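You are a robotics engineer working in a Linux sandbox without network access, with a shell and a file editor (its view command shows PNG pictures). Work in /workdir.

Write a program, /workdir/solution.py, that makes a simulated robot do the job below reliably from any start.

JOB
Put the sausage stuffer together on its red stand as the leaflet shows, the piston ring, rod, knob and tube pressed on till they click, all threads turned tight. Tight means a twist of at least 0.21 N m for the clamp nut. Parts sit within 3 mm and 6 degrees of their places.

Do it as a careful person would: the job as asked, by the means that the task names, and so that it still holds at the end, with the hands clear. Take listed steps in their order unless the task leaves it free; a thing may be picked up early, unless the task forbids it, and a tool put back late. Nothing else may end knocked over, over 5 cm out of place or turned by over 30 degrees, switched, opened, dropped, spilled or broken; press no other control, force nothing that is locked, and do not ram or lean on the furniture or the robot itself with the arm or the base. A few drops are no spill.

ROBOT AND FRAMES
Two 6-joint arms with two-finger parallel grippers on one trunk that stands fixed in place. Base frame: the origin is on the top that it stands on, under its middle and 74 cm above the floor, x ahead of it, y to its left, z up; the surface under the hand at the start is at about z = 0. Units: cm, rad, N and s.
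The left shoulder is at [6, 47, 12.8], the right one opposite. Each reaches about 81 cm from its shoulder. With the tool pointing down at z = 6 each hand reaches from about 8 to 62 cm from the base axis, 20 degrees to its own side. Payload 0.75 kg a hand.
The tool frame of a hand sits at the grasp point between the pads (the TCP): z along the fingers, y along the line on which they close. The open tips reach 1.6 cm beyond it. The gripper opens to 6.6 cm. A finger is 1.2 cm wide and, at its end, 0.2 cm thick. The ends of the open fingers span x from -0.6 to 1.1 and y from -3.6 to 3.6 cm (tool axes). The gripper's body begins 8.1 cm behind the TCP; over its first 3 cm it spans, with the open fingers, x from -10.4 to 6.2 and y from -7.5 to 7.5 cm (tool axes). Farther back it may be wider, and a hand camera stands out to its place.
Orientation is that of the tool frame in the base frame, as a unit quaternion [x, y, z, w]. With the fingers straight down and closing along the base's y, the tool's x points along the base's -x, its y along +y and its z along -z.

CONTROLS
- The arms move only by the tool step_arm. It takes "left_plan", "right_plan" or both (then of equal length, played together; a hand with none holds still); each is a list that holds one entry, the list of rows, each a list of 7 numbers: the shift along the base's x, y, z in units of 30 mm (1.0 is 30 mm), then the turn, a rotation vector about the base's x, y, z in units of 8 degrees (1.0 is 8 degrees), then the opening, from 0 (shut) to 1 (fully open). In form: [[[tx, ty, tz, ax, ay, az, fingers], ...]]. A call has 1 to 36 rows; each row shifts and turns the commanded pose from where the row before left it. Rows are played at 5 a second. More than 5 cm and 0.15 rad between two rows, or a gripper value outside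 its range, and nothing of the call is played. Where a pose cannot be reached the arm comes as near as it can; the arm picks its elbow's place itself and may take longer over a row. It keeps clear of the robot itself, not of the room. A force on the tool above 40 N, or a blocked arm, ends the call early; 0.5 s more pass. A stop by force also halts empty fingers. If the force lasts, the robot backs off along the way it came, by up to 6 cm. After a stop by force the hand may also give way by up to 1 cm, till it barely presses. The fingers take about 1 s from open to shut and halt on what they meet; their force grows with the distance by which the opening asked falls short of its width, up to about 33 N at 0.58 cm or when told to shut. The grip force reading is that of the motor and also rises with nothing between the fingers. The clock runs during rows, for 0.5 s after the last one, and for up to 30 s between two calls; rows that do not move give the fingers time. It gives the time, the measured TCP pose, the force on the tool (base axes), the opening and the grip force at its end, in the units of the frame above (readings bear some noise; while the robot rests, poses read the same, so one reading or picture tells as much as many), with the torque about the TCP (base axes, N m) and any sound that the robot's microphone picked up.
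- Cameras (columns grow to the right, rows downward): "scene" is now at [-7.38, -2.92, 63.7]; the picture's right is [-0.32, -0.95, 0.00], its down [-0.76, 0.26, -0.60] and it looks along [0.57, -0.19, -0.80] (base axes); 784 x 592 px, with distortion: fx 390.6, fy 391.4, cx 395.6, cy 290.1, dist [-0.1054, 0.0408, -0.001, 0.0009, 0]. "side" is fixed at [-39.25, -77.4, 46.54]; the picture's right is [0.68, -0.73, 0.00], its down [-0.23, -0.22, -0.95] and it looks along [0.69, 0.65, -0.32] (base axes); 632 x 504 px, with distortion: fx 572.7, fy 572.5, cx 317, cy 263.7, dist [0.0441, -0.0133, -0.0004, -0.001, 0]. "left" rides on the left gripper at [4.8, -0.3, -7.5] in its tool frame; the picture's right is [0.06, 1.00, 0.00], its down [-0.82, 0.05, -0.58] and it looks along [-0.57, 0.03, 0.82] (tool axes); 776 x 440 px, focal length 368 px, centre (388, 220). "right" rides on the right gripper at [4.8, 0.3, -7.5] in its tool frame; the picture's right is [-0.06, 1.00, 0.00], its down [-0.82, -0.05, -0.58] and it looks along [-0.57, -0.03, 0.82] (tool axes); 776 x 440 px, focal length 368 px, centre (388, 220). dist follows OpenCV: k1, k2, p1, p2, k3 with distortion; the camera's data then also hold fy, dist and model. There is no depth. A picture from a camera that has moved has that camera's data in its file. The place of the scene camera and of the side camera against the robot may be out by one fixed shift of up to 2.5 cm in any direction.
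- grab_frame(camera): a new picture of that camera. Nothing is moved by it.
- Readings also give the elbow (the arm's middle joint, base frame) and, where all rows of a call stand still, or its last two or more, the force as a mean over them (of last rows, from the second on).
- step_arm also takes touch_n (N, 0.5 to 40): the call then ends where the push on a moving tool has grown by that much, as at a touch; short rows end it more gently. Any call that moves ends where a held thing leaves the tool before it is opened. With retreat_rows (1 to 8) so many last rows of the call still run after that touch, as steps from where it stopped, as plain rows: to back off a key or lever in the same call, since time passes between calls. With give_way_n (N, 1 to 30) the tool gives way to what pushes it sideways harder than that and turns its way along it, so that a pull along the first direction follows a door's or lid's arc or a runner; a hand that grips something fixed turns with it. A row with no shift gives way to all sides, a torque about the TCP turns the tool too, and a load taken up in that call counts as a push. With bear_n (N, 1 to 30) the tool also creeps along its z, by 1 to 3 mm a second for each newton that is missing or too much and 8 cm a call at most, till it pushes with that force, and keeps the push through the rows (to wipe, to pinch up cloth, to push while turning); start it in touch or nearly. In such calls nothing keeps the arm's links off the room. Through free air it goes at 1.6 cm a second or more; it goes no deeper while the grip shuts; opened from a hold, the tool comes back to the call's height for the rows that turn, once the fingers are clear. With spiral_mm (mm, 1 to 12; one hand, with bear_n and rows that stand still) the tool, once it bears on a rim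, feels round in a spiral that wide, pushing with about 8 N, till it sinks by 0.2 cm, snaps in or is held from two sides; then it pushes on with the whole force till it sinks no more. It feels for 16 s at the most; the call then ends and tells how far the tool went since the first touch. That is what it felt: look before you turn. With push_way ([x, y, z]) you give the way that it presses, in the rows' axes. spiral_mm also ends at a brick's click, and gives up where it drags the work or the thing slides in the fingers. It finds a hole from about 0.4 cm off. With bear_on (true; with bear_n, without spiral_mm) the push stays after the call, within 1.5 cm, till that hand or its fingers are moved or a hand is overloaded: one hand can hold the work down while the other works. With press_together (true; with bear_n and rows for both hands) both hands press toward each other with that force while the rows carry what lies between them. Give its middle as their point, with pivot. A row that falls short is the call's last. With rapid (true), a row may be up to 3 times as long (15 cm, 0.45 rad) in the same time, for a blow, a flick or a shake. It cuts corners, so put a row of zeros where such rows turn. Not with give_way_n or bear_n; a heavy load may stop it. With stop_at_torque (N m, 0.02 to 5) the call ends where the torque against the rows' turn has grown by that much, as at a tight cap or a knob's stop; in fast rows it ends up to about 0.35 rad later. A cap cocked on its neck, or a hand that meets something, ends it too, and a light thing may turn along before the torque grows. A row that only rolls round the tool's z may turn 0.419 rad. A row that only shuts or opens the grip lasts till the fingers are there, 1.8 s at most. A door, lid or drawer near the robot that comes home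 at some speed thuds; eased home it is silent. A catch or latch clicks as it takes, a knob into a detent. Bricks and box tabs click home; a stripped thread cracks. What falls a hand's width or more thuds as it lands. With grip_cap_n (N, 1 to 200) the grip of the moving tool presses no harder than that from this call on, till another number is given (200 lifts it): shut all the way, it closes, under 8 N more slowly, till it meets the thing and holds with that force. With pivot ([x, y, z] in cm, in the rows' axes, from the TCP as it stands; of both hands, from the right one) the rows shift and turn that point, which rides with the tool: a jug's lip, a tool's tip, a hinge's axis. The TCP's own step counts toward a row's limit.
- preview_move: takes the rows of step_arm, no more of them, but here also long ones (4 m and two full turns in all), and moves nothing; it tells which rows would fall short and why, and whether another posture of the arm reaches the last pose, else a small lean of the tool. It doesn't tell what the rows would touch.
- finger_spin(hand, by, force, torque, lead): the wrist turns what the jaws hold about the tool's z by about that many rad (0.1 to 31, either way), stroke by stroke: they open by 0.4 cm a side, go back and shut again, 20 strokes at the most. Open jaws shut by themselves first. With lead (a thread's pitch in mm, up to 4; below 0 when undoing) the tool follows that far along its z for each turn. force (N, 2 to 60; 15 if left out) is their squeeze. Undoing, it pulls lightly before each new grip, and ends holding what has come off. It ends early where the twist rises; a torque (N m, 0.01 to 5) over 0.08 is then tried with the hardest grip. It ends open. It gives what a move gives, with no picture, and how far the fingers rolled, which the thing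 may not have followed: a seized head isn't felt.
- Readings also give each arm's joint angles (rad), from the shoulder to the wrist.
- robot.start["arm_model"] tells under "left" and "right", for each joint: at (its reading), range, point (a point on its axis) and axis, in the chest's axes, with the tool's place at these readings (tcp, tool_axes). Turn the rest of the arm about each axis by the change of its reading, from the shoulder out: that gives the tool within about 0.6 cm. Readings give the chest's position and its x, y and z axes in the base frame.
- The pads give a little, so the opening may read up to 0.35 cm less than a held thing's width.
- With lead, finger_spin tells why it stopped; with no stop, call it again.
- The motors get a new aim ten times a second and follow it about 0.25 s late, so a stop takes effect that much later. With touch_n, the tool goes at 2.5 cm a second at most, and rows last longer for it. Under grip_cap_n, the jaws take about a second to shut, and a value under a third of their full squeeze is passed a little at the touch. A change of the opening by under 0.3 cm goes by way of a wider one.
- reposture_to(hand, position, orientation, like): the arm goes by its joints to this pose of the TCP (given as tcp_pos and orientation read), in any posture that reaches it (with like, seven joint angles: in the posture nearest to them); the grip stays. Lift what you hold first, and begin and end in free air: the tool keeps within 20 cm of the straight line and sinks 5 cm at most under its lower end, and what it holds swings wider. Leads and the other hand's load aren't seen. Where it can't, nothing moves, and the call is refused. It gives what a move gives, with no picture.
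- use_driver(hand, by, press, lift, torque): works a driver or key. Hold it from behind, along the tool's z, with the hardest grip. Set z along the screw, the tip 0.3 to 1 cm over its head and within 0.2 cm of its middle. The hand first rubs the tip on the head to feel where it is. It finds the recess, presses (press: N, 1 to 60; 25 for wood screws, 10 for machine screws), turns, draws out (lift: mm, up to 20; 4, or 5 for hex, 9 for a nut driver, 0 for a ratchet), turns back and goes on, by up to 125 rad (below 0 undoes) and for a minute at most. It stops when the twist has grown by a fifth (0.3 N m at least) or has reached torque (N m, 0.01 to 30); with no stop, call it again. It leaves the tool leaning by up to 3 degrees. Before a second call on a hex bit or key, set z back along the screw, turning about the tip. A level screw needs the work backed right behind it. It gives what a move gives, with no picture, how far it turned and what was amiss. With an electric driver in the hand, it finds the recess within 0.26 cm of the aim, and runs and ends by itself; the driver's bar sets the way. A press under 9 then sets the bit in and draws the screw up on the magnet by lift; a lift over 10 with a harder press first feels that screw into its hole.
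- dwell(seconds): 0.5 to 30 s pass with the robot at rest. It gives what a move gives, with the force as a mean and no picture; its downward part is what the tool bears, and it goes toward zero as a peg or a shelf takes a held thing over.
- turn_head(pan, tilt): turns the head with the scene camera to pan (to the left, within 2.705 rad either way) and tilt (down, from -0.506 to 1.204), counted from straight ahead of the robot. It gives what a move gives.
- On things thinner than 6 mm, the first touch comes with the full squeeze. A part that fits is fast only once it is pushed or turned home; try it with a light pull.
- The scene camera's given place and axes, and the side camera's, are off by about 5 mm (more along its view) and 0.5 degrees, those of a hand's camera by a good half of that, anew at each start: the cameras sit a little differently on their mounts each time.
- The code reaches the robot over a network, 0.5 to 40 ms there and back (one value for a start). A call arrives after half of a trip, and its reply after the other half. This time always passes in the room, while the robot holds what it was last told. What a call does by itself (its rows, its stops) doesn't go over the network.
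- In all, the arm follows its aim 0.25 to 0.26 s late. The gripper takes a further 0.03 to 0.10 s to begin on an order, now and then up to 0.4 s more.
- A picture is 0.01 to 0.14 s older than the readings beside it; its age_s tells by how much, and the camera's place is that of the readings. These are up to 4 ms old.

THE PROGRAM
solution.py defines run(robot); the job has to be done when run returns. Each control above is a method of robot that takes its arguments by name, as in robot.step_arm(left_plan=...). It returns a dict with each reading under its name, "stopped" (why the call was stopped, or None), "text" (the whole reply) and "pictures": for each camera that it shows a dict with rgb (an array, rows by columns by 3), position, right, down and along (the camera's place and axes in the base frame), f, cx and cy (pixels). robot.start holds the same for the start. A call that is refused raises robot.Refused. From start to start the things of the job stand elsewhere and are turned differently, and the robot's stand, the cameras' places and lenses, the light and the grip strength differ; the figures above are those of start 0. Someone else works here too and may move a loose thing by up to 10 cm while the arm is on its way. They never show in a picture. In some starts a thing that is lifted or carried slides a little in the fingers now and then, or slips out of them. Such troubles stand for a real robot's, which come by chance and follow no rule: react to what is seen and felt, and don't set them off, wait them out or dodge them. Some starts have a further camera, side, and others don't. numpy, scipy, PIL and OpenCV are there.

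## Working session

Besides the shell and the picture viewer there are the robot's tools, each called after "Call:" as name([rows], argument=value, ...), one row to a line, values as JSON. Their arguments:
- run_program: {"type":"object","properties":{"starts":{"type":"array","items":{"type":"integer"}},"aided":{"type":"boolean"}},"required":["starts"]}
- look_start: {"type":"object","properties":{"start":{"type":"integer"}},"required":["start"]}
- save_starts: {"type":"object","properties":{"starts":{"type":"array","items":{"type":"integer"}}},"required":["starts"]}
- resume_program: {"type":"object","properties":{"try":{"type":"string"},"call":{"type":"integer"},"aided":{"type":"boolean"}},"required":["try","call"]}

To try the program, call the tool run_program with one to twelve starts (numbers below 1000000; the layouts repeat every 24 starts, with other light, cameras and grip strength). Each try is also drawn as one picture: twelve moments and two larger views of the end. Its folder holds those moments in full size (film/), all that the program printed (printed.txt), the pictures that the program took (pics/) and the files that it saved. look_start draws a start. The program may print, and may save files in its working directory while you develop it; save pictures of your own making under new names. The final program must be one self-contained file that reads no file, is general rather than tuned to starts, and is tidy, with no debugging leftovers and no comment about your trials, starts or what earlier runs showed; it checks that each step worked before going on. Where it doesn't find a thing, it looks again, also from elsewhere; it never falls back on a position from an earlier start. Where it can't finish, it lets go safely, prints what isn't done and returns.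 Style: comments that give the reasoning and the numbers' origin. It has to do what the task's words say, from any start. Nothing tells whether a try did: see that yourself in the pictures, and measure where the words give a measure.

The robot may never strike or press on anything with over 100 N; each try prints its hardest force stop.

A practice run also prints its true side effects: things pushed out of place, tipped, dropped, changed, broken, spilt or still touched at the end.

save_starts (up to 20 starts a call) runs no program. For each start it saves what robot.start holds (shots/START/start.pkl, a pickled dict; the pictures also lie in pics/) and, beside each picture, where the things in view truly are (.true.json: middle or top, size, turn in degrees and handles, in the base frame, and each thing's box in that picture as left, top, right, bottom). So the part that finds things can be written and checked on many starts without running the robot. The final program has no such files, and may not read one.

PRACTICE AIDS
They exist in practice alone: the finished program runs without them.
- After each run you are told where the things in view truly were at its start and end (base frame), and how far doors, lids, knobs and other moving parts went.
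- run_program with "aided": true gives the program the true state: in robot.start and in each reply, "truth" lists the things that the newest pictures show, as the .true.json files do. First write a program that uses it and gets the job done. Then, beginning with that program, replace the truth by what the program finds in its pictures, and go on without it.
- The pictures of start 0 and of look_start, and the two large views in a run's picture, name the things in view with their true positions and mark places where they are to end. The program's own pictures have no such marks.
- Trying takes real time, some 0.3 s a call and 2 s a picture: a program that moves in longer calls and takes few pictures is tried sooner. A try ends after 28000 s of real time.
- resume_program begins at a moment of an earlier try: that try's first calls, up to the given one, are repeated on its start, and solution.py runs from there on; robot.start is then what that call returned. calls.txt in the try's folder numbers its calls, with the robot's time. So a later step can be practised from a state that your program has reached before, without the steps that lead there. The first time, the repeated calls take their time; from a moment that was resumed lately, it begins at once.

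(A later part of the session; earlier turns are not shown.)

```bash
cd /workdir; ls; wc -l src/*.py dev/*.py; cat build.sh; cat src/a_geo.py src/b_parts.py
```

```text
build.sh
dev
mont.py
pics
runs
shots
solution.py
src
start0
v
   195 src/a_geo.py
    55 src/b_parts.py
   133 src/c_see.py
   154 src/c_see2.py
    68 src/d_kin.py
    82 src/d_kin2.py
    91 src/e_room.py
   165 src/f_arm.py
   257 src/g_job.py
     8 src/h_run.py
    33 dev/boxpnp.py
    32 dev/col.py
    13 dev/col2.py
    71 dev/exp_base.py
    55 dev/fitfing.py
    59 dev/fitgeo.py
    29 dev/fitkin.py
    80 dev/geo.py
    25 dev/kin.py
    22 dev/lib.py
    35 dev/ov.py
    29 dev/reach.py
    18 dev/rect.py
    18 dev/rough.py
    68 dev/sba.py
    23 dev/shapes.py
    14 dev/show.py
     6 dev/t1.py
    46 dev/t2.py
    19 dev/t3.py
    10 dev/t4.py
    16 dev/t5.py
    21 dev/t6.py
    10 dev/t7.py
    13 dev/t8.py
     9 dev/views.py
    78 dev/wrap.py
  2060 total
#!/bin/bash
cd /workdir
if [ "$1" = final ]; then cat src/*.py > solution.py; else cat src/*.py dev/wrap.py > solution.py; fi
python -c "import runpy;runpy.run_path('solution.py')" && echo built
"""Put the sausage stuffer together with the right arm, in the leaflet's order.

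The arm's readings are degrees off and its joints stick, while the fits are half a
millimetre wide. So the program first calibrates the arm on pictures of the fixed stand,
and then, for each part: finds it, picks it up, measures how it lies in the fingers,
steers the part (not the hand) to its place, and checks that it sits there.

Units are cm, rad, N and s. A pose is a 4 x 4 matrix; a twist is a shift and a rotation
vector, both along the base axes, about the origin of the pose that it is applied to.
"""
import itertools

import cv2
import numpy as np

# ---------------------------------------------------------------- poses

EYE = np.eye(4)
UP = np.array([0.0, 0.0, 1.0])
inv = np.linalg.inv
norm = np.linalg.norm


def rot(vector):
    return cv2.Rodrigues(np.array(vector, float))[0]


def rotvec(R):
    """Rotation vector of R; written out because OpenCV's rounds tiny turns to zero."""
    v = np.array([R[2, 1] - R[1, 2], R[0, 2] - R[2, 0], R[1, 0] - R[0, 1]]) / 2
    sine, cosine = norm(v), (np.trace(R) - 1) / 2
    if cosine < -0.9:
        return cv2.Rodrigues(np.array(R))[0].ravel()
    return v * np.arctan2(sine, cosine) / max(sine, 1e-12)


def pose(p=(0, 0, 0), R=EYE[:3, :3]):
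    T = np.eye(4)
    T[:3, :3], T[:3, 3] = R, p
    return T


def turned(x=0.0, y=0.0, z=0.0):
    """A pure rotation, by a rotation vector in degrees."""
    return pose(R=rot(np.radians([x, y, z])))


def shifted(x=0.0, y=0.0, z=0.0):
    return pose((x, y, z))


def put(T, points):
    return np.asarray(points) @ T[:3, :3].T + T[:3, 3]


def nudge(T, twist):
    return pose(T[:3, 3] + twist[:3], rot(twist[3:]) @ T[:3, :3])


def twist_to(goal, T):
    return np.r_[goal[:3, 3] - T[:3, 3], rotvec(goal[:3, :3] @ T[:3, :3].T)]


def carry(origin, point):
    """Matrix that restates a twist about `origin` as a twist about `point`."""
    A = np.eye(6)
    A[:3, 3:] = np.cross(EYE[:3, :3], point - origin).T
    return A


def in_axes(T):
    """Matrix that restates a twist along T's own axes along the base axes."""
    return np.kron(np.eye(2), T[:3, :3])


def unit(v):
    return v / np.maximum(norm(v, axis=-1, keepdims=True), 1e-12)


def grid(*axes):
    return np.stack(np.meshgrid(*axes, indexing="ij"), -1).reshape(-1, len(axes))


def span(reach, step):
    """Values from -reach to reach, zero among them."""
    n = int(round(reach / step))
    return np.arange(-n, n + 1) * step


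# ---------------------------------------------------------------- solids

EDGE_STEP = 0.25  # between samples on an edge: 9 px at the fingers, 3 px from high above


class Lathe:
    """A solid of revolution about z, from its (radius, z) outline.

    `blind` lists the outline's corners that show no usable edge in a picture.
    """

    def __init__(self, outline, T=EYE, blind=()):
        self.outline, self.T, self.blind = np.array(outline, float), T, blind

    def edges(self, eye):
        """Points and directions of the circles, and of the silhouette seen from `eye`."""
        eye = put(inv(self.T), eye)
        points, ways = [], []
        for i, (r, z) in enumerate(self.outline):
            if r > 0 and i not in self.blind:
                a = np.linspace(0, 2 * np.pi, int(2 * np.pi * r / EDGE_STEP) + 8, endpoint=False)
                points.append(np.c_[r * np.cos(a), r * np.sin(a), z + 0 * a])
                ways.append(np.c_[-np.sin(a), np.cos(a), 0 * a])
        for (r0, z0), (r1, z1) in zip(self.outline, self.outline[1:]):
            if z1 - z0 < 0.05:
                continue
            slope = (r1 - r0) / (z1 - z0)
            cosine = (r0 + slope * (eye[2] - z0)) / np.hypot(*eye[:2])
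            n = int((z1 - z0) / EDGE_STEP) + 1
            t = (np.arange(n) + 0.5) / n
            for side in (-1, 1) if abs(cosine) < 1 else ():
                a = np.arctan2(eye[1], eye[0]) + side * np.arccos(cosine)
                r = r0 + (r1 - r0) * t
                points.append(np.c_[r * np.cos(a), r * np.sin(a), z0 + (z1 - z0) * t])
                ways.append(np.tile([slope * np.cos(a), slope * np.sin(a), 1], (n, 1)))
        return put(self.T, np.vstack(points)), np.vstack(ways) @ self.T[:3, :3].T

    def hit(self, eye, rays):
        """Distance along each ray to the surface, infinite where it misses."""
        o, d = put(inv(self.T), eye), rays @ self.T[:3, :3]
        best = np.full(len(d), np.inf)
        with np.errstate(all="ignore"):
            for (r0, z0), (r1, z1) in zip(self.outline, self.outline[1:]):
                if z0 == z1:
                    t = (z0 - o[2]) / d[:, 2]
                    r = np.hypot(o[0] + t * d[:, 0], o[1] + t * d[:, 1])
                    best = np.where((t > 0) & (t < best) & ((r - r0) * (r - r1) <= 0), t, best)
                    continue
                slope = (r1 - r0) / (z1 - z0)
                u, v = r0 + slope * (o[2] - z0), slope * d[:, 2]
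                a = d[:, 0] ** 2 + d[:, 1] ** 2 - v * v
                b = d[:, :2] @ o[:2] - u * v
                root = np.sqrt(b * b - a * (o[:2] @ o[:2] - u * u))
                for t in (-b - root) / a, (-b + root) / a:
                    z = o[2] + t * d[:, 2]
                    best = np.where((t > 0) & (t < best) & ((z - z0) * (z - z1) <= 0), t, best)
        return best


class Slab:
    """A flat box with rounded corners, from z = 0 up."""

    def __init__(self, half_x, half_y, corner, height):
        a = (np.arange(4)[:, None] + np.linspace(0, 1, 4)).ravel() * np.pi / 2
        signs = np.repeat([[1, 1], [-1, 1], [-1, -1], [1, -1]], 4, axis=0)
        self.rim = signs * [half_x - corner, half_y - corner] + corner * np.c_[np.cos(a), np.sin(a)]
        self.sides = np.roll(self.rim, -1, axis=0) - self.rim
        self.height = height
        out = unit(self.sides[:, ::-1] * [1, -1])
        self.normals = np.vstack([np.c_[out, np.zeros(len(out))], UP, -UP])
        self.offsets = np.r_[(out * self.rim).sum(1), height, 0]

    def edges(self, eye):
        points, ways = [], []
        for (start, side), z in itertools.product(zip(self.rim, self.sides), (0, self.height)):
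            n = int(norm(side) / EDGE_STEP) + 1
            points.append(np.c_[start + side * (np.arange(n)[:, None] + 0.5) / n, np.full(n, z)])
            ways.append(np.tile(np.r_[side, 0], (n, 1)))
        return np.vstack(points), np.vstack(ways)

    def hit(self, eye, rays):
        slant = rays @ self.normals.T
        with np.errstate(all="ignore"):
            t = (self.offsets - self.normals @ eye) / slant
        enter = np.where(slant < 0, t, -np.inf).max(1)
        leave = np.where(slant > 0, t, np.inf).min(1)
        return np.where((enter < leave) & (enter > 0), enter, np.inf)


class Wires:
    """Bare straight edges that hide nothing."""

    def __init__(self, ends, count):
        ends = np.array(ends, float)
        ways = ends[:, 1] - ends[:, 0]
        t = np.linspace(0.1, 0.9, count)[:, None]
        self.points = (ends[:, None, 0] + t * ways[:, None]).reshape(-1, 3)
        self.ways = np.repeat(ways, count, axis=0)

    def edges(self, eye):
        return self.points, self.ways

    def hit(self, eye, rays):
        return np.full(len(rays), np.inf)


# ---------------------------------------------------------------- the kit

# All sizes were measured by fitting these outlines to close-up pictures from many sides.
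# A part's origin is the middle of its underside, z its axis. The stand's origin is on the
# table under the cup, with the spout towards -x and the tie rods along y.
TIE_ROD_Y, TIE_ROD_TOP = 5.41, 20.76
SPOUT = shifted(z=3.0) @ turned(y=-90)

SOLIDS = {
    "stand": [
        Slab(4.97, 7.48, 0.2, 0.6),
        Lathe([(3.606, 0.6), (3.606, 6.38), (3.247, 6.38), (3.247, 4.45), (1.144, 4.45), (0, 4.45)],
              blind=[0]),
        Lathe([(1.54, 3), (1.54, 5.26), (1.064, 5.26), (1.064, 6.555), (0.65, 6.555), (0.65, 3.5)],
              SPOUT, blind=[0, 5]),
        *[Lathe([(0.39, 0.6), (0.39, TIE_ROD_TOP), (0, TIE_ROD_TOP)], shifted(y=y), blind=[0])
          for y in (-TIE_ROD_Y, TIE_ROD_Y)],
        *[Lathe([(0.476, 0.6), (0.476, 0.975), (0, 0.975)], shifted(x, y))
          for x in (-3.72, 3.72) for y in (-6.22, 6.22)]],
    "seal": [Lathe([(2.09, 0), (2.99, 0), (2.99, 0.5), (2.09, 0.5), (2.09, 0)], blind=[4])],
    "piston": [Lathe([(0, 0), (2.61, 0), (2.61, 0.85), (2.0, 0.85), (2.0, 1.66), (1.11, 1.66),
                      (1.11, 3.4), (0.6, 3.4), (0.6, 1.5)], blind=[8])],
    "ring": [Lathe([(2.054, 0), (2.583, 0), (2.583, 0.7), (2.054, 0.7), (2.054, 0)], blind=[4])],
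    "rod": [Lathe([(0, 0), (0.6, 0), (0.6, 15), (0, 15)])],
    "barrel": [Lathe([(2.7, 0), (3.0, 0), (3.0, 12.5), (2.7, 12.5), (2.7, 0)], blind=[0, 4])],
    "yoke": [
        Slab(7.06, 1.95, 1.19, 1.2),
        *[Lathe([(r, 1.2), (0, 1.2)], shifted(x))
          for x, r in ((0, 1.0), (TIE_ROD_Y, 0.44), (-TIE_ROD_Y, 0.44))]],
    "bush": [Lathe([(0, 0), (0.9, 0), (0.9, 1.14), (1.5, 1.14), (1.5, 2), (0.64, 2), (0.64, 0)],
                   blind=[6])],
    "nut": [Lathe([(0, 0), (0.835, 0), (0.835, 0.56), (1.44, 0.56), (1.44, 1.6), (0.39, 1.6),
                   (0.39, 0)], blind=[6])],
    "knob": [Lathe([(0, 0), (1.37, 0), (1.37, 1.58), (2.175, 1.58), (2.175, 2.65), (1.0, 3.3),
                    (0, 3.35)], blind=[5])],
    "tube": [Lathe([(0, 0), (1.58, 0), (1.58, 1.6), (1.4, 1.6), (0.9, 2.8), (0.78, 10), (0, 10)],
                   blind=[3, 4])],
}

# The hand camera's nominal place in the tool frame, from the robot's description.
MOUNT = shifted(4.76, 0.29, -7.51) @ turned(-26.95, -28.55, 90.2)


def finger_corners(opening, side):
    """Corners of a finger's outline in the tool frame, fitted to pictures at four openings:
    the tip's two corners, and a point up the inner and up the outer edge."""
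    corners = np.array([(0.85, 0.02, 1.6), (-0.165, 0, 1.57), (-2.156, 0.552, -4), (1.587, 1.572, -2)])
    return (corners + [0, opening / 2, 0]) * [1, side, 1]


def finger_edges(opening):
    fingers = [finger_corners(opening, side) for side in (-1, 1)]
    return [Wires([c[[i, j]] for c in fingers for i, j in ((0, 1), (1, 2), (0, 3))], 16)]
```

```bash
cd /workdir; cat src/f_arm.py src/g_job.py src/h_run.py
```

```text
# ---------------------------------------------------------------- moving

class Stuck(Exception):
    """A step that can't be finished."""


class Arm:
    """One arm, commanded in true poses.

    Friction makes each joint stop short of its aim, so the aim is set ahead of the wanted
    angle by the lag that the joint last showed in that direction.
    """

    LAG = np.array([3.5, 17, 10, 4, 5, 4]) * 1e-3  # measured on slow moves to and fro
    OPEN = 6.6

    def __init__(self, robot, side, room):
        self.robot, self.side, self.room = robot, side, room
        self.model = Kinematics(robot.start["arm_model"][side], np.array(robot.start["chest position"]))
        self.lags = np.array([-self.LAG, self.LAG])
        self.opening = self.OPEN  # as asked; `width` is as read
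        self.read(robot.start)
        self.aim = self.q.copy()
        self.mount = inv(self.read_pose) @ Picture(robot.start["pictures"][side]).camera
        self.calibration = self.table = None

    def read(self, reply):
        """Take the joint angles (good to 0.5 mrad) sharpened by the TCP's reading (0.1 mm, 1 mrad)."""
        self.reply, self.width = reply, reply[self.side + "_gripper_width"]
        *axis, w = reply[self.side + "_orientation"]
        self.read_pose = pose(reply[self.side + "_tcp_pos"], rot(unit(np.array(axis)) * 2 * np.arctan2(norm(axis), w)))
        q = np.array(reply[self.side + "_joint angles"])[JOINTS]
        T, J = self.model.jacobian(q)
        weighted = J.T / np.repeat([0.012, 0.001], 3) ** 2
        self.q = q + np.linalg.solve(weighted @ J + np.eye(6) / 0.0005 ** 2, weighted @ twist_to(self.read_pose, T))

    @property
    def pose(self):
        return self.model.true(self.q)

    def frame(self):
        return self.robot.grab_frame(camera=self.side)["pictures"][self.side]

    def look(self):
        mount = self.calibration.mount
        picture = Picture(self.frame(), self.pose @ mount, mount, self.width)
        picture.table = self.table
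        return picture

    def send(self, aims, **options):
        """Play joint aims as rows. False if the robot cut the call short."""
        rows, last = [], self.model.forward(self.aim)[0]
        for aim in aims:
            T = self.model.forward(aim)[0]
            step = twist_to(T, last)
            n = int(max(norm(step[:3]) / 4.9, norm(step[3:]) / 0.147)) + 1  # a row's limits
            rows += [[*(step[:3] / n / 3), *(np.degrees(step[3:]) / n / 8), self.opening / self.OPEN]] * n
            last, self.aim = T, aim
        for first in range(0, len(rows), 36):
            self.read(self.robot.step_arm(**{self.side + "_plan": [rows[first:first + 36]]}, **options))
            if "commanded pose is now" in self.reply["text"] or self.reply["stopped"]:
                self.aim = self.q.copy()
                return False
        return True

    def follow(self, path, pace=3.0, free=True, **options):
        """Go through joint vectors at `pace` cm a row. `free`: nothing is touched on the way,
        so what a joint ends short of its aim is its lag."""
        aims, aim, wanted, way = [], self.aim, self.q, np.zeros(6)
        for start, end in zip([self.q, *path], path):
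            move = self.model.jacobian((start + end) / 2)[1] @ (end - start)
            n = int(max(norm(move[:3]) / pace, norm(move[3:]) / min(0.13, 0.06 * pace))) + 1
            for q in np.linspace(start, end, n + 1)[1:]:
                # A joint that is within 0.4 mrad is left alone, rather than thrown into reverse.
                moves = np.abs(q - wanted) > 4e-4
                way, wanted = np.where(moves, np.sign(q - wanted), way), np.where(moves, q, wanted)
                aim = np.where(moves, q + np.where(way > 0, self.lags[1], self.lags[0]), aim)
                aims.append(aim)
        done = self.send(aims, **options)
        if done and free:
            lag = np.clip((self.aim - self.q) * way, 0.2 * self.LAG, 2.5 * self.LAG)
            self.lags = np.where([way < 0, way > 0], lag * way, self.lags)
        return done

    def line(self, goal, q=None, step=1.5):
        """Joint vectors along the straight line to a pose, or None if it leaves the reach."""
        q = self.q if q is None else q
        start = self.model.true(q)
        move, path = twist_to(goal, start), []
        n = int(max(norm(move[:3]) / step, norm(move[3:]) / 0.1)) + 1
        for k in range(1, n + 1):
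            q = self.model.solve(nudge(start, move * k / n), q)
            if q is None:
                return None
            path.append(q)
        return path

    def move(self, goal, pace=1.5, **options):
        path = self.line(goal, step=pace)
        if path is None:
            raise Stuck("a pose is out of reach")
        return self.follow(path, 1.01 * pace, **options)

    def settle(self, goal, tolerance, point=(0, 0, 0)):
        """Move, and correct till `point` of the tool is within the tolerance sideways."""
        for _ in range(5):
            if not self.move(goal):
                return False
            error = put(goal, point) - put(self.pose, point)
            if norm(error * [1, 1, 0.5]) < tolerance and norm(twist_to(goal, self.pose)[3:]) < 0.1 * tolerance:
                break
        return True

    def grip(self, opening):
        self.opening = float(np.clip(opening, 0, self.OPEN))
        return self.send([self.aim] * 2)

    def route(self, q_goal, points, without):
        """The shortest clear way: straight up, across (if need be by way of a point beside
        the goal), and straight down. Across, the joints move evenly."""
        def column(q):
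            nodes, T = [q], self.model.true(q)
            while len(nodes) < 10 and (q := self.model.solve(shifted(z=3 * len(nodes)) @ T, q)) is not None:
                nodes.append(q)
            return nodes

        def length(a, b):
            return norm((b - a) * [40, 40, 30, 10, 15, 5])  # cm that a radian moves the hand

        def clear(a, b):
            if (key := (id(a), id(b))) not in known:
                known[key] = all(
                    self.room.arm_gap(self.model, q, points, without) > 1.5
                    and put(self.model.true(q), points)[:, 2].min() > 2
                    for q in np.linspace(a, b, int(length(a, b) / 1.5) + 2))
            return known[key]

        ups, downs, known = column(self.q), column(q_goal), {}
        goal = self.model.true(q_goal)
        beside = [self.model.solve(shifted(*(reach * unit(way)), z) @ goal, q_goal)
                  for way in grid([-1, 0, 1], [-1, 0, 1]) if way.any() for reach in (9, 17) for z in (0, 8)]
        ways = [(i, via, j) for i in range(len(ups)) for j in range(len(downs))
                for via in [[]] + [[q] for q in beside if q is not None]]

        def cost(way):
            across = [ups[way[0]], *way[1], downs[way[2]]]
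            return 3 * (way[0] + way[2]) + 12 * len(way[1]) + sum(map(length, across, across[1:]))

        for i, via, j in sorted(ways, key=cost):
            across = [ups[i], *via, downs[j]]
            if all(clear(q, q) for q in across) and all(map(clear, across, across[1:])):
                # Doubled corners give the lagging arm time to reach them.
                return ups[1:i + 1] + [q for q in across for _ in range(2)][1:] + downs[:j][::-1]
        return None

    def travel(self, q_goal, load=(), without=(), opening=None):
        """Go by a clear way, with `load` (points in the tool frame) in the hand."""
        points = np.vstack([hand_points(max(self.width, opening or 0)), *load])
        path = self.route(q_goal, points, (*without, "clutter"))
        if path is None:
            raise Stuck("there is no clear way for the arm")
        self.opening = opening or self.opening
        return self.follow(path, 2.5 if len(load) else 3.5)


# ---------------------------------------------------------------- the job

# How each part is held: the frame between the fingertips (z up) in the part's own frame,
# its width there, the opening on the way down, and the leans of the tool that will do.
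ANY_LEAN = 0, 10, -10, 20, -20, 30, -30
GRIPS = {
    "seal": (shifted(z=0.15), 5.98, 6.6, (0, 10, -10)),
    "piston": (shifted(z=2.1), 2.22, 4.2, ANY_LEAN),
    "ring": (shifted(z=0.2), 5.17, 6.6, (0, 10, -10)),
    "rod": (shifted(z=10.5), 1.2, 3.6, ANY_LEAN),
    "barrel": (shifted(z=9.0), 6.0, 6.6, (20, 25, 30, 15)),
    "yoke": (shifted(z=0.25), 3.9, 5.6, ANY_LEAN),
    "bush": (shifted(z=1.3), 3.0, 4.6, ANY_LEAN),
    "nut": (shifted(z=0.65), 2.88, 4.4, ANY_LEAN),
    "knob": (shifted(z=1.65), 4.35, 6.0, ANY_LEAN),
    "tube": (shifted(z=0.8) @ turned(y=-90) @ shifted(z=-0.5), 3.05, 4.8, (30, 25, 35)),
}

# Views of the stand for calibration, chosen so that every joint takes several angles:
# heading (from the direction in which the arm reaches), lean, sideways lean, TCP height.
STAND_VIEWS = [(0, 0, 0, 28), (0, 15, 0, 36), (0, 25, 0, 27), (0, 10, -25, 27), (-60, 10, 0, 27),
               (-100, -10, 0, 27), (-50, 0, 25, 27), (50, 15, 0, 27), (100, -10, 0, 27), (60, 0, -25, 27)]


def kind_of(name):
    return name.split()[0]


def in_hand(kind, heading, lean):
    """The part's pose in the tool frame. Parts go to the pads' middle, 0.3 cm off the tool's
    axis; nuts go on the axis, as they are spun about it."""
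    return shifted(0 if kind == "nut" else 0.3, 0, TIP) @ inv(GRIPS[kind][0] @ downward(heading, lean))


class Job:
    def __init__(self, robot):
        self.robot, self.room = robot, Room()
        self.arm = Arm(robot, "right", self.room)
        self.parts = {}  # name -> pose, loose or fitted, but not while held
        self.fitted = []
        self.held = None  # (name, pose in the tool frame)

    @property
    def stand(self):
        return self.arm.calibration.stand

    def note(self, name, T):
        """Record where a part is, or with None that it isn't where it was."""
        self.parts.pop(name, None)
        self.room.posts.pop(name, None)
        if T is not None:
            self.parts[name], self.room.posts[name] = T, part_posts(kind_of(name), T)

    def bodies(self, but=()):
        bodies = {name: (SOLIDS[kind_of(name)], T) for name, T in self.parts.items()}
        bodies["stand"] = SOLIDS["stand"], self.stand
        if self.held:
            bodies[self.held[0]] = SOLIDS[kind_of(self.held[0])], self.arm.pose @ self.held[1]
        return [body for name, body in bodies.items() if name not in but]

    # ------------------------------------------------------------ first look

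    def view_of(self, arm, point, turn, height):
        """Tool pose at this height from which `point` shows above the fingers in the picture."""
        camera = turn @ arm.mount
        ray = camera[:3, :3] @ [0, -0.2, 1]
        return shifted(*(point - ray * (point[2] - height - camera[2, 3]) / ray[2] - camera[:3, 3])) @ turn

    def calibrate(self, arm, stand):
        way = stand[:2, 3] - arm.model.points[0, :2]
        frames, readings = [], []
        for heading, lean, sideways, height in STAND_VIEWS:
            turn = downward(np.degrees(np.arctan2(way[1], way[0])) + heading, lean) @ turned(x=-sideways)
            q = arm.model.solve(self.view_of(arm, put(stand, 6 * UP), turn, height))
            if q is not None and arm.travel(q):
                frames.append(arm.frame())
                readings.append(arm.q)
        arm.calibration = Calibration(arm.model, measure_mount(frames, arm.mount, arm.width), stand, [3, 3, 0.2])
        mount = arm.calibration.mount
        pictures = [Picture(f, arm.calibration.camera(q), mount, arm.width) for f, q in zip(frames, readings)]
        arm.table = table_hue(pictures)
        for picture in pictures:
            picture.table = arm.table
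        if arm.calibration.begin(pictures, readings) < 0.55:  # a right fit confirms about 0.8
            raise Stuck("the arm could not be calibrated on the stand")
        return pictures

    def free_cells(self, but=()):
        """Cells in which a loose part can lie: not in the robot, the stand, another part or the leaflet."""
        free = CELLS[:, 0] < self.room.leaflet_foot
        for name, posts in self.room.posts.items():
            if name not in (*but, "clutter"):
                for x, y, radius, _ in posts:
                    free &= np.hypot(CELLS[:, 0] - x, CELLS[:, 1] - y) > radius - 0.5
        return free

    def survey(self):
        scene = Picture(self.robot.start["pictures"]["scene"])
        scene.table = table_hue([scene])
        rough = find_stand(scene)
        # Till then the stand is known to 3 cm and the tall loose parts not at all.
        self.room.posts["unknown"] = [(*rough[:2, 3], 40, TIE_ROD_TOP)]
        pictures = self.calibrate(self.arm, rough)
        del self.room.posts["unknown"]
        self.room.add_stand(self.stand)
        T = fit([scene], SOLIDS["stand"], spot_stand(scene, self.stand), spread(1.5, 0.5), (), (6, 4, 3, 2, 2))[0]
        scene.camera = self.stand @ inv(T) @ scene.camera
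        pictures.append(scene)

        like, weight = plan_view(pictures, "table", 0)
        bare = (like * (weight > 0)).max(0) > 0.3
        behind = bare[:, np.abs(CELLS_Y - self.stand[1, 3]) < 14].mean(1) < 0.3
        self.room.leaflet_foot = min(CELLS_X[behind & (CELLS_X > self.stand[0, 3] + 7)], default=np.inf) - 0.6
        for name in "barrel", "yoke", "tube", "seal", "ring", "rod", "piston", "knob", "bush", "nut 1", "nut 2":
            found = search(pictures, kind_of(name), self.free_cells(), self.bodies())
            if found and found[0][0] > 0.33:
                self.note(name, found[0][1])
        # What else covers the table is taken as 4 cm high, like the rack and the other kit's parts.
        free = self.free_cells().reshape(bare.shape).astype(np.uint8)
        clutter = (cv2.erode(free, np.ones((7, 7), np.uint8)) > 0) & ~bare & (weight.sum(0) > 0.2)
        self.room.posts["clutter"] = [(CELLS_X[2 * i], CELLS_Y[2 * j], 0.3, 4) for i, j in np.argwhere(clutter[::2, ::2])]

    # ------------------------------------------------------------ picking

    def plan_grasp(self, name, leans):
        """The best (heading, lean): well clear of everything, and as upright as can be."""
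        kind, arm, T = kind_of(name), self.arm, self.parts[name]
        points, best = hand_points(GRIPS[kind][2]), (np.inf, None)
        headings = {"yoke": (0, 180), "tube": (180,)}.get(kind, range(0, 360, 15))
        on_rack = T[2, 3] > 0.5 and kind != "tube"
        for lean, heading in itertools.product(leans, headings):
            cost = 0.04 * abs(lean - leans[0])
            tool = T @ inv(in_hand(kind, heading, lean))
            if cost >= best[0] or (q := arm.model.solve(tool)) is None or arm.model.solve(shifted(z=5) @ tool, q) is None:
                continue
            gap = self.room.arm_gap(arm.model, q, points, (name, "clutter"))
            soft = gap if on_rack else self.room.arm_gap(arm.model, q, points, (name,))
            cost += max(0, 1.5 - gap) ** 2 + 0.7 * np.clip(0.8 - soft, 0, 1.5) + 0.1 * abs(q[5])
            if gap > 0.3 and cost < best[0]:
                best = cost, (heading, lean)
        return best[1]

    def confirm(self, name, picture):
        """The part's pose in a close picture, or None if it isn't near where it was."""
        kind, others = kind_of(name), self.bodies([name])
        near = self.free_cells([name]) & (norm(CELLS - (self.parts[name] @ middle_of(kind))[:2, 3], axis=1) < 2)
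        doubt = spread([0.3, 0.3, 0.15], [0.3, 0.3, 3 if kind in ("yoke", "tube") else 0.1])
        T, share, _ = fit([picture], SOLIDS[kind], self.parts[name], doubt, others, (16, 12, 8, 6, 4, 3, 2))
        return T if share > 0.4 else None

    def pick(self, name, leans=None):
        kind, arm = kind_of(name), self.arm
        _, width, opening, usual = GRIPS[kind]
        for _ in range(4):
            grasp = self.plan_grasp(name, leans or usual)
            if grasp is None:
                raise Stuck(f"the {name} can't be reached")
            held = in_hand(kind, *grasp)
            rise = 2.5 + part_posts(kind, self.parts[name])[0][3] - put(self.parts[name] @ inv(held), TIP * UP)[2]
            arm.travel(arm.model.solve(shifted(z=min(rise, 5)) @ self.parts[name] @ inv(held)), without=[name] * (rise > 5), opening=opening)
            T = self.confirm(name, arm.look())
            if T is None:
                raise Stuck("not seen")
            self.note(name, T)
            arm.settle(shifted(z=1.2) @ T @ inv(held), 0.2)
            arm.settle(T @ inv(held), 0.08)
            arm.grip(0)
            if abs(arm.width - width + 0.15) < 0.45:
                held = inv(arm.pose) @ T
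                held[1, 3] -= put(held, GRIPS[kind][0][:3, 3])[1]  # the jaws centre it
                self.note(name, None)
                self.held = name, held
                arm.move(shifted(z=5 if kind == "rod" else 2.5) @ arm.pose, 0.8)
                return
            arm.grip(opening)
        raise Stuck(f"the {name} could not be gripped")

    # ------------------------------------------------------------ fitting

    def plan_insertion(self, target, rise, release):
        """The target turned about its axis so that the hand has most room there."""
        (name, held), arm = self.held, self.arm
        points, best = hand_points(release), (np.inf, None)
        for turn in (0, 180) if name == "yoke" else range(0, 360, 10):
            goal = target @ turned(z=turn)
            q = arm.model.solve(goal @ inv(held))
            if q is None or arm.model.solve(goal @ shifted(z=rise) @ inv(held), q) is None:
                continue
            gap = self.room.arm_gap(arm.model, q, points[points[:, 2] < -2], ["clutter", "rod", "barrel"] if name != "tube" else ["clutter"])
            cost = max(0, 1.5 - gap) ** 2 + 0.1 * abs(q[5]) + 2 * (1 + (goal @ inv(held))[2, 2])
            if gap > 0.3 and cost < best[0]:
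                best = cost, goal
        if best[1] is None:
            raise Stuck(f"there is no room to put the {name} in")
        return best[1]

    def measure_held(self, picture):
        name, held = self.held
        tool = self.arm.pose
        A = carry(put(tool, TIP * UP), (tool @ held)[:3, 3])
        doubt = A @ spread([0.15, 0.06, 0.15], [1.5, 3, 1.5], tool) @ A.T
        T, share, _ = fit([picture], SOLIDS[kind_of(name)], tool @ held, doubt, self.bodies([name]), (12, 8, 6, 4, 3, 2, 2))
        self.held = name, inv(tool) @ T
        return share

    def sight_stand(self, picture):
        """Put the picture's camera where the stand says that it is. Returns the correction
        from the model's tool pose to the one seen."""
        calibration, q = self.arm.calibration, self.arm.q
        T, share, _ = fit([picture], SOLIDS["stand"], self.stand, calibration.play(q, self.stand[:3, 3], 0.001),
                          self.bodies(["stand"]), (6, 4, 3, 2, 2))
        return T @ inv(self.stand)

    def bring(self, target, entry, hover, release):
        """Carry the held part to `hover` cm before its target and measure it there."""
        arm = self.arm
        self.measure_held(arm.look())
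        name, held = self.held
        goal = self.plan_insertion(target, hover, release)
        arm.travel(arm.model.solve(goal @ shifted(z=hover) @ inv(held)), [put(held, part_points(kind_of(name)))])
        picture = arm.look()
        self.measure_held(picture)
        goal = self.sight_stand(picture) @ goal
        held = self.held[1]
        arm.move(goal @ shifted(z=entry + 1.2) @ inv(held))
        arm.settle(goal @ shifted(z=entry + 0.4) @ inv(held), 0.04, held[:3, 3])
        return goal

    def height(self, goal):
        return (inv(goal) @ self.arm.pose @ self.held[1])[2, 3]

    def lower(self, goal, height, pace=0.3):
        self.arm.move(goal @ shifted(z=height) @ inv(self.held[1]), pace, free=False)
        return self.height(goal)

    def let_go(self, opening, T, rise=4):
        arm, name = self.arm, self.held[0]
        arm.grip(opening)
        self.held = None
        self.note(name, T)
        arm.move(shifted(z=rise) @ arm.pose, 1.0)
        picture = arm.look()
        fix = self.sight_stand(picture)
        T, share, _ = fit([picture], SOLIDS[kind_of(name)], fix @ T, spread(0.2, 2), self.bodies([name]), (12, 8, 6, 4, 3, 2, 2))
        self.note(name, inv(fix) @ T)

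    def step(self, name, z, entry, hover, stops, release, target=None):
        self.pick(name)
        goal = self.bring(self.stand @ shifted(z=z) if target is None else target, entry, hover, release)
        for h in stops:
            print(name, h, self.lower(goal, h))
        picture = self.arm.look()
        self.measure_held(picture)
        self.sight_stand(picture)
        self.let_go(release, goal if name in ("seal",) else self.arm.pose @ self.held[1])


def run(robot):
    job = Job(robot)
    job.survey()
    job.step("seal", 4.45, 1.93, 5, [1.85], 6.6)
    job.step("piston", 4.95, 1.45, 5, [0.3, 0], 3.4)
    P = job.parts["piston"]
    job.step("ring", 0, 0.81, 5, [0.4, 0, -0.3, -0.6, -0.9], 5.6, pose(P[:3, 3] + [0, 0, 0.85]))
    job.step("rod", 0, 1.9, 5, [1.4, 0.7, 0.3, 0, -0.4, -0.8], 3, pose(P[:3, 3] + [0, 0, 1.5]))
```

```bash
cd /workdir; cat src/c_see.py src/c_see2.py
```

```text
# ---------------------------------------------------------------- pictures

class Picture:
    """One picture, the pose of its camera, and the maps that the searches read."""

    def __init__(self, data, camera=None, mount=None, opening=None):
        self.rgb = data["rgb"]
        given = np.array([data["right"], data["down"], data["along"]]).T
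        self.camera = pose(data["position"], given) if camera is None else camera
        self.focal = np.array([data["f"], data.get("fy", data["f"])])
        self.centre = np.array([data["cx"], data["cy"]]) - 0.5
        self.dist = data.get("dist")
        # The square root evens out the grain between dark and bright places.
        self.fine = cv2.GaussianBlur(16 * np.sqrt(self.rgb.astype(np.float32) + 4), (0, 0), 0.7)
        logs = np.log(cv2.GaussianBlur(self.rgb.astype(np.float32), (0, 0), 1.0) + 6)
        self.hue = logs @ np.float32([[0, 1, 0], [1, -1, -1], [0, 0, 1]])  # see COLOURS
        self.table = np.zeros(3)
        self.open = np.zeros(self.rgb.shape[:2], np.uint8)
        self.open[4:-4, 4:-4] = 1
        if mount is not None:
            self.mask_fingers(mount, opening)

    def mask_fingers(self, mount, opening):
        """Close the wedge behind each finger's outline, and the finger's base below it."""
        fingers = np.zeros_like(self.open)
        for side in (-1, 1):
            tip, heel, inner, outer = finger_corners(opening, side)
            base = np.array([3.0, side * (opening / 2 + 1.0), -5.2])
            wedge = [tip, heel, inner, base, outer + 0.8 * (outer - tip)]
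            wedge, base = [self.pixels(put(inv(mount), p)) for p in (wedge, [base, base + [0, side, 0]])]
            far = [wedge[k] + 900 * unit(wedge[k] - wedge[k0]) for k, k0 in ((2, 1), (4, 0))]
            for corners in [wedge[0], wedge[1], *far], [base[0], base[0] + 30 * (base[1] - base[0]), far[0]]:
                cv2.fillConvexPoly(fingers, cv2.convexHull(np.int32(np.round(corners))), 1)
        self.open[cv2.dilate(fingers, np.ones((9, 9), np.uint8)) > 0] = 0

    def pixels(self, seen):
        """Pixels of points given in the camera's own frame; far outside for those behind it."""
        xy = np.clip(seen[..., :2] / np.maximum(seen[..., 2:], 0.1), -50, 50)
        if self.dist is not None:
            k1, k2, p1, p2, k3 = self.dist
            x, y = xy[..., 0], xy[..., 1]
            rr = np.minimum(x * x + y * y, 2.5)
            skew = np.stack([2 * p1 * x * y + p2 * (rr + 2 * x * x),
                             2 * p2 * x * y + p1 * (rr + 2 * y * y)], -1)
            xy = xy * (1 + rr * (k1 + rr * (k2 + rr * k3)))[..., None] + skew
        return np.where(seen[..., 2:] > 0.1, xy * self.focal + self.centre, -1e3)

    def project(self, points):
        return self.pixels(put(inv(self.camera), points))

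    def read(self, image, pixels):
        ij = np.rint(pixels).astype(int)
        return image[ij[..., 1].clip(0, len(image) - 1), ij[..., 0].clip(0, image.shape[1] - 1)]

    def shows(self, points, bodies):
        """Which points are in view: not behind a finger or one of the (solids, pose) bodies."""
        eye = self.camera[:3, 3]
        seen = self.read(self.open, self.project(points)) > 0
        rays, reach = unit(points - eye), norm(points - eye, axis=1)
        for solids, T in bodies:
            for solid in solids:
                i = np.flatnonzero(seen)
                seen[i] = solid.hit(put(inv(T), eye), rays[i] @ T[:3, :3]) > reach[i] - 0.06
        return seen

    def outline(self, solids, T, others=()):
        """The body's visible edge samples: points, and their normals in the picture."""
        eye = put(inv(T), self.camera[:3, 3])
        points, ways = (np.vstack(v) for v in zip(*(s.edges(eye) for s in solids)))
        points, ways = put(T, points), unit(ways) @ T[:3, :3].T
        seen = self.shows(points, [(solids, T), *others])
        points, ways = points[seen], ways[seen]
        along = unit(self.project(points + 0.01 * ways) - self.project(points))
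        return points, along[:, ::-1] * [-1, 1]

    def nearest_edges(self, pixels, normals, reach):
        """Along each normal: sub-pixel offset and strength of the best edge within reach."""
        steps = np.arange(-reach - 1, reach + 1.01, 0.5)
        profile = 0
        for aside in (-1, 0, 1):
            line = (pixels + aside * normals[:, ::-1] * [-1, 1])[:, None] + steps[:, None] * normals[:, None]
            profile += cv2.remap(self.fine, line.astype(np.float32), None, cv2.INTER_LINEAR,
                                 borderMode=cv2.BORDER_REPLICATE) / 3
        strength, steps = contrast(profile[:, 2:] - profile[:, :-2]), steps[2:-2]
        before, here, after = strength[:, :-2], strength[:, 1:-1], strength[:, 2:]
        merit = here * (here >= before) * (here > after) * np.exp(-(steps / reach) ** 2)
        best = np.arange(len(pixels)), merit.argmax(1)
        bend = np.minimum(before[best] - 2 * here[best] + after[best], -1e-6)
        offset = steps[best[1]] + np.clip(0.25 * (before[best] - after[best]) / bend, -0.5, 0.5)
        return offset, here[best] * (merit[best] > 0)

    def evidence(self, solids, T, others, reach):
        """What the edges say about a twist of the body: information matrix, pull, and the
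        share of its visible outline that lies on an edge of the picture."""
        points, normals = self.outline(solids, T, others)
        if len(points) < 8:
            return np.zeros((6, 6)), np.zeros(6), 0.0
        pixels = self.project(points)
        offset, strength = self.nearest_edges(pixels, normals, reach)
        slide = np.stack([((self.project(points + 0.01 * e) - pixels) * normals).sum(1) / 0.01
                          for e in EYE[:3, :3]], 1)
        J = np.c_[slide, np.cross(points - T[:3, 3], slide)]
        # A clear edge is good to 0.7 px; faint ones (grain is about 2) and far ones count less.
        weight = np.clip((strength - 2) / 8, 0, 1) / (1 + (offset / (0.3 * reach)) ** 2) / 0.7 ** 2
        share = np.mean((strength > 3.5) & (np.abs(offset) < 1.2))
        return J.T @ (J * weight[:, None]), J.T @ (weight * offset), share


def contrast(change):
    """Size of a change of colour; hue counts double, as shadows and gloss leave it alone."""
    grey = change.mean(-1)
    return np.sqrt(grey ** 2 + 4 * ((change - grey[..., None]) ** 2).sum(-1))


def spread(shift, turn_degrees, axes=EYE):
    """Covariance of a twist from its standard deviations along the given axes."""
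    sigma = np.r_[np.broadcast_to(shift, 3), np.radians(np.broadcast_to(turn_degrees, 3))]
    return in_axes(axes) @ np.diag(sigma ** 2) @ in_axes(axes).T


def fit(pictures, solids, guess, doubt, others=(), reaches=(8, 6, 4, 3, 2.5, 2), start=None):
    """Pull a body onto the edges in the pictures, held to `guess` by the covariance `doubt`.

    Returns its pose, the best share of outline that any picture confirms, and the covariance.
    """
    T, prior = guess if start is None else start, inv(doubt)
    for reach in reaches:
        information, pull, shares = zip(*(p.evidence(solids, T, others, reach) for p in pictures))
        covariance = inv(sum(information) + prior)
        T = nudge(T, covariance @ (sum(pull) + prior @ twist_to(guess, T)))
    return T, max(shares), covariance


# ---------------------------------------------------------------- finding things by colour

# Colours as (brightness, redness, blueness) = log G, log R/G, log B/G, each less the table's,
# which takes out the light and the camera's cast. Medians and spreads are of pixels on the parts.
RED = (-0.8, 0.95, 0.04), (0.5, 0.3, 0.12)
COLOURS = {
    "table": ((0.0, 0.0, 0.0), (0.4, 0.05, 0.05)),
    "stand": RED,
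    "yoke": RED,
    "seal": ((-0.27, 0.68, -0.42), (0.3, 0.14, 0.14)),
    "piston": ((0.27, 0.10, 0.13), (0.2, 0.05, 0.05)),
    "ring": ((-1.15, 0.17, 0.05), (0.35, 0.12, 0.12)),
    "rod": ((-0.13, 0.15, 0.03), (0.25, 0.09, 0.1)),
    "barrel": ((0.2, 0.04, 0.14), (0.15, 0.05, 0.04)),
    "bush": ((-0.25, 0.35, -0.79), (0.45, 0.1, 0.27)),
    "nut": ((-0.92, 0.10, 0.11), (0.3, 0.07, 0.07)),
    "knob": ((-0.55, 0.33, -0.06), (0.3, 0.09, 0.1)),
    "tube": ((0.36, 0.11, 0.12), (0.25, 0.05, 0.05)),
}

# The table top is searched in cells: from the arms' bases to past the leaflet's foot,
# and from the right edge to the neighbouring kit.
CELL = 0.4
CELLS_X, CELLS_Y = np.arange(0, 60, CELL), np.arange(-60, 26, CELL)
CELLS = grid(CELLS_X, CELLS_Y)


def likeness(hue, kind):
    middle, sigma = COLOURS[kind]
    return np.exp(-0.5 * (((hue - middle) / sigma) ** 2).sum(-1) ** 2 / 4)


def table_hue(pictures):
    """The commonest colour where the table lies in these pictures of one camera."""
    points = grid(np.arange(10, 48), np.arange(-40, 10), [0])
    hues = np.vstack([p.read(p.hue, p.project(points[p.shows(points, ())])) for p in pictures])
    middle = np.median(hues, 0)
    for width in (0.12, 0.08, 0.05, 0.05):
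        middle = np.median(hues[norm((hues - middle)[:, 1:], axis=1) < width], 0)
    return middle


def plan_view(pictures, kind, z):
    """How like `kind` each cell looks at this height, and how well it is seen, by picture.
    Steep views count most, as less stands in their way."""
    points = np.c_[CELLS, np.full(len(CELLS), z)]
    like, weight = [], []
    for p in pictures:
        pixels = p.project(points)
        like.append(likeness(p.read(p.hue, pixels) - p.table, kind))
        weight.append(p.read(p.open, pixels) * unit(points - p.camera[:3, 3])[:, 2] ** 4)
    shape = len(pictures), len(CELLS_X), len(CELLS_Y)
    return np.reshape(like, shape), np.reshape(weight, shape)


def footprint(kind, T):
    """Filter that answers a body seen from above: plus on it, minus in a band round it."""
    n = 2 * int(9 / CELL) + 1
    points = np.c_[grid(*[(np.arange(n) - n // 2) * CELL] * 2), np.zeros(n * n)]
    eye = 1000 * UP
    reach = [s.hit(put(inv(T), eye), unit(points - eye) @ T[:3, :3]) for s in SOLIDS[kind]]
    body = np.isfinite(reach).any(0).reshape(n, n).astype(np.uint8)
    if kind == "barrel":  # its far wall shows through it, so it looks solid
        body = (norm(points, axis=1) < 3).reshape(n, n).astype(np.uint8)
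    disc = [cv2.getStructuringElement(cv2.MORPH_ELLIPSE, (k, k)) for k in (3, 7)]
    band = cv2.dilate(body, disc[1]) - cv2.dilate(body, disc[0])
    return body / body.sum() - 0.9 * band / band.sum()


def middle_of(kind):
    """The middle of a part's axis, in its own frame."""
    return shifted(z=max(s.height if isinstance(s, Slab) else s.outline[:, 1].max()
                         for s in SOLIDS[kind]) / 2)


def resting(kind):
    """The ways a part is laid out, as (its pose about a spot on the table, the headings to
    try, the heights at which to look for its colour)."""
    if kind == "tube":  # on a flat of its collar and on its tip
        return [(shifted(z=1.22) @ turned(y=95) @ shifted(z=-5), range(0, 360, 12), [1.3])]
    if kind == "yoke":
        return [(EYE, range(0, 180, 10), [0.9])]
    if kind in ("seal", "ring"):  # on the rack's rails, or on the table
        return [(shifted(z=z), [0], [z + 0.4]) for z in (1.7, 0)]
    if kind == "rod":  # upright in the rack's block
        return [(shifted(z=0.8), [0], [7, 9, 11, 13, 15])]
    heights = {"barrel": [2, 6, 10], "piston": [0.8], "knob": [2.3]}.get(kind, [1.4])
    return [(EYE, [0], heights)]


def search(pictures, kind, allowed, others, count=4):
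    """Candidates for a part among the allowed cells, best first, as (merit, pose).

    Colour proposes them; the merit joins it with the share of the outline found as edges.
    """
    found = []
    for rest, headings, heights in resting(kind):
        views = [plan_view(pictures, kind, z) for z in heights]
        like = np.mean([(v * w).sum(0) / (w.sum(0) + 0.02) for v, w in views], 0)
        answers = np.array([cv2.filter2D(like, -1, footprint(kind, turned(z=h) @ rest)) for h in headings])
        score = np.where(allowed, answers.max(0).ravel(), 0)
        for _ in range(count):
            cell = score.argmax()
            if score[cell] < max(0.1, 0.4 * max([c for c, _ in found], default=0)):
                break
            heading = headings[answers.reshape(len(headings), -1)[:, cell].argmax()]
            found.append((score[cell], shifted(*CELLS[cell]) @ turned(z=heading) @ rest))
            score[norm(CELLS - CELLS[cell], axis=1) < 2.5] = 0
    ranked = []
    for colour, T in sorted(found, key=lambda f: -f[0])[:count]:
        middle = (T @ middle_of(kind))[None, :3, 3]
        clear = [p for p in pictures if p.shows(middle, others)[0]]
        clear = sorted(clear, key=lambda p: norm(p.camera[:3, 3] - middle))[:4]
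        if clear:
            doubt = spread([0.5, 0.5, 0.15], [0.1, 0.1, 6 if kind in ("yoke", "tube") else 0.1])
            T = fit(clear, SOLIDS[kind], T, doubt, others, (8, 6, 4, 3, 2))[0]
            share = np.mean([p.evidence(SOLIDS[kind], T, others, 2)[2] for p in clear])
            ranked.append((share * np.sqrt(colour), T))
    return sorted(ranked, key=lambda f: -f[0])


def find_stand(picture):
    """Rough pose of the stand in the head camera's picture: red on its plate, none beside it."""
    red = likeness(picture.hue - picture.table, "stand")
    on = grid(np.linspace(-4.4, 4.4, 7), np.linspace(-6.9, 6.9, 9), [0.6])
    off = np.vstack([grid(np.linspace(-4, 4, 5), [-8.3, 8.3], [0.6]),
                     grid([-5.8, 5.8], [-7, -6, -5, 5, 6, 7], [0.4])])
    spots = grid(np.arange(15, 55, 0.5), np.arange(-45, 10, 0.5), [0])
    best = 0.3, None
    for heading in span(45, 5):
        T = turned(z=heading)
        on_red, off_red = (picture.read(red, picture.project(spots[:, None] + put(T, p))).mean(1)
                           for p in (on, off))
        score = on_red - off_red
        if score.max() > best[0]:
            best = score.max(), shifted(*spots[score.argmax()]) @ T
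    return best[1]


def spot_stand(picture, guess):
    """Move a guess of the stand across the view, by up to 160 px, onto the red in the picture."""
    step, margin = 4, 40
    red = ((likeness(picture.hue - picture.table, "stand") - 0.25) * picture.open)[::step, ::step]
    pixels = grid(*(np.arange(n) * step for n in red.shape))[:, ::-1]
    seen = inv(guess) @ picture.camera
    rays = unit(np.c_[(pixels - picture.centre) / picture.focal, np.ones(len(pixels))]) @ seen[:3, :3].T
    body = np.isfinite([s.hit(seen[:3, 3], rays) for s in SOLIDS["stand"][:2]]).any(0)
    body = body.reshape(red.shape).astype(np.uint8)
    pattern = 1.7 * body - 0.7 * cv2.dilate(body, np.ones((7, 7), np.uint8))
    match = cv2.matchTemplate(np.float32(np.pad(red, margin)), np.float32(pattern), cv2.TM_CCORR)
    across = step * (np.array(cv2.minMaxLoc(match)[3]) - margin) / picture.focal
    return nudge(guess, np.r_[picture.camera[:3, :2] @ across * inv(seen)[2, 3], 0, 0, 0])
```

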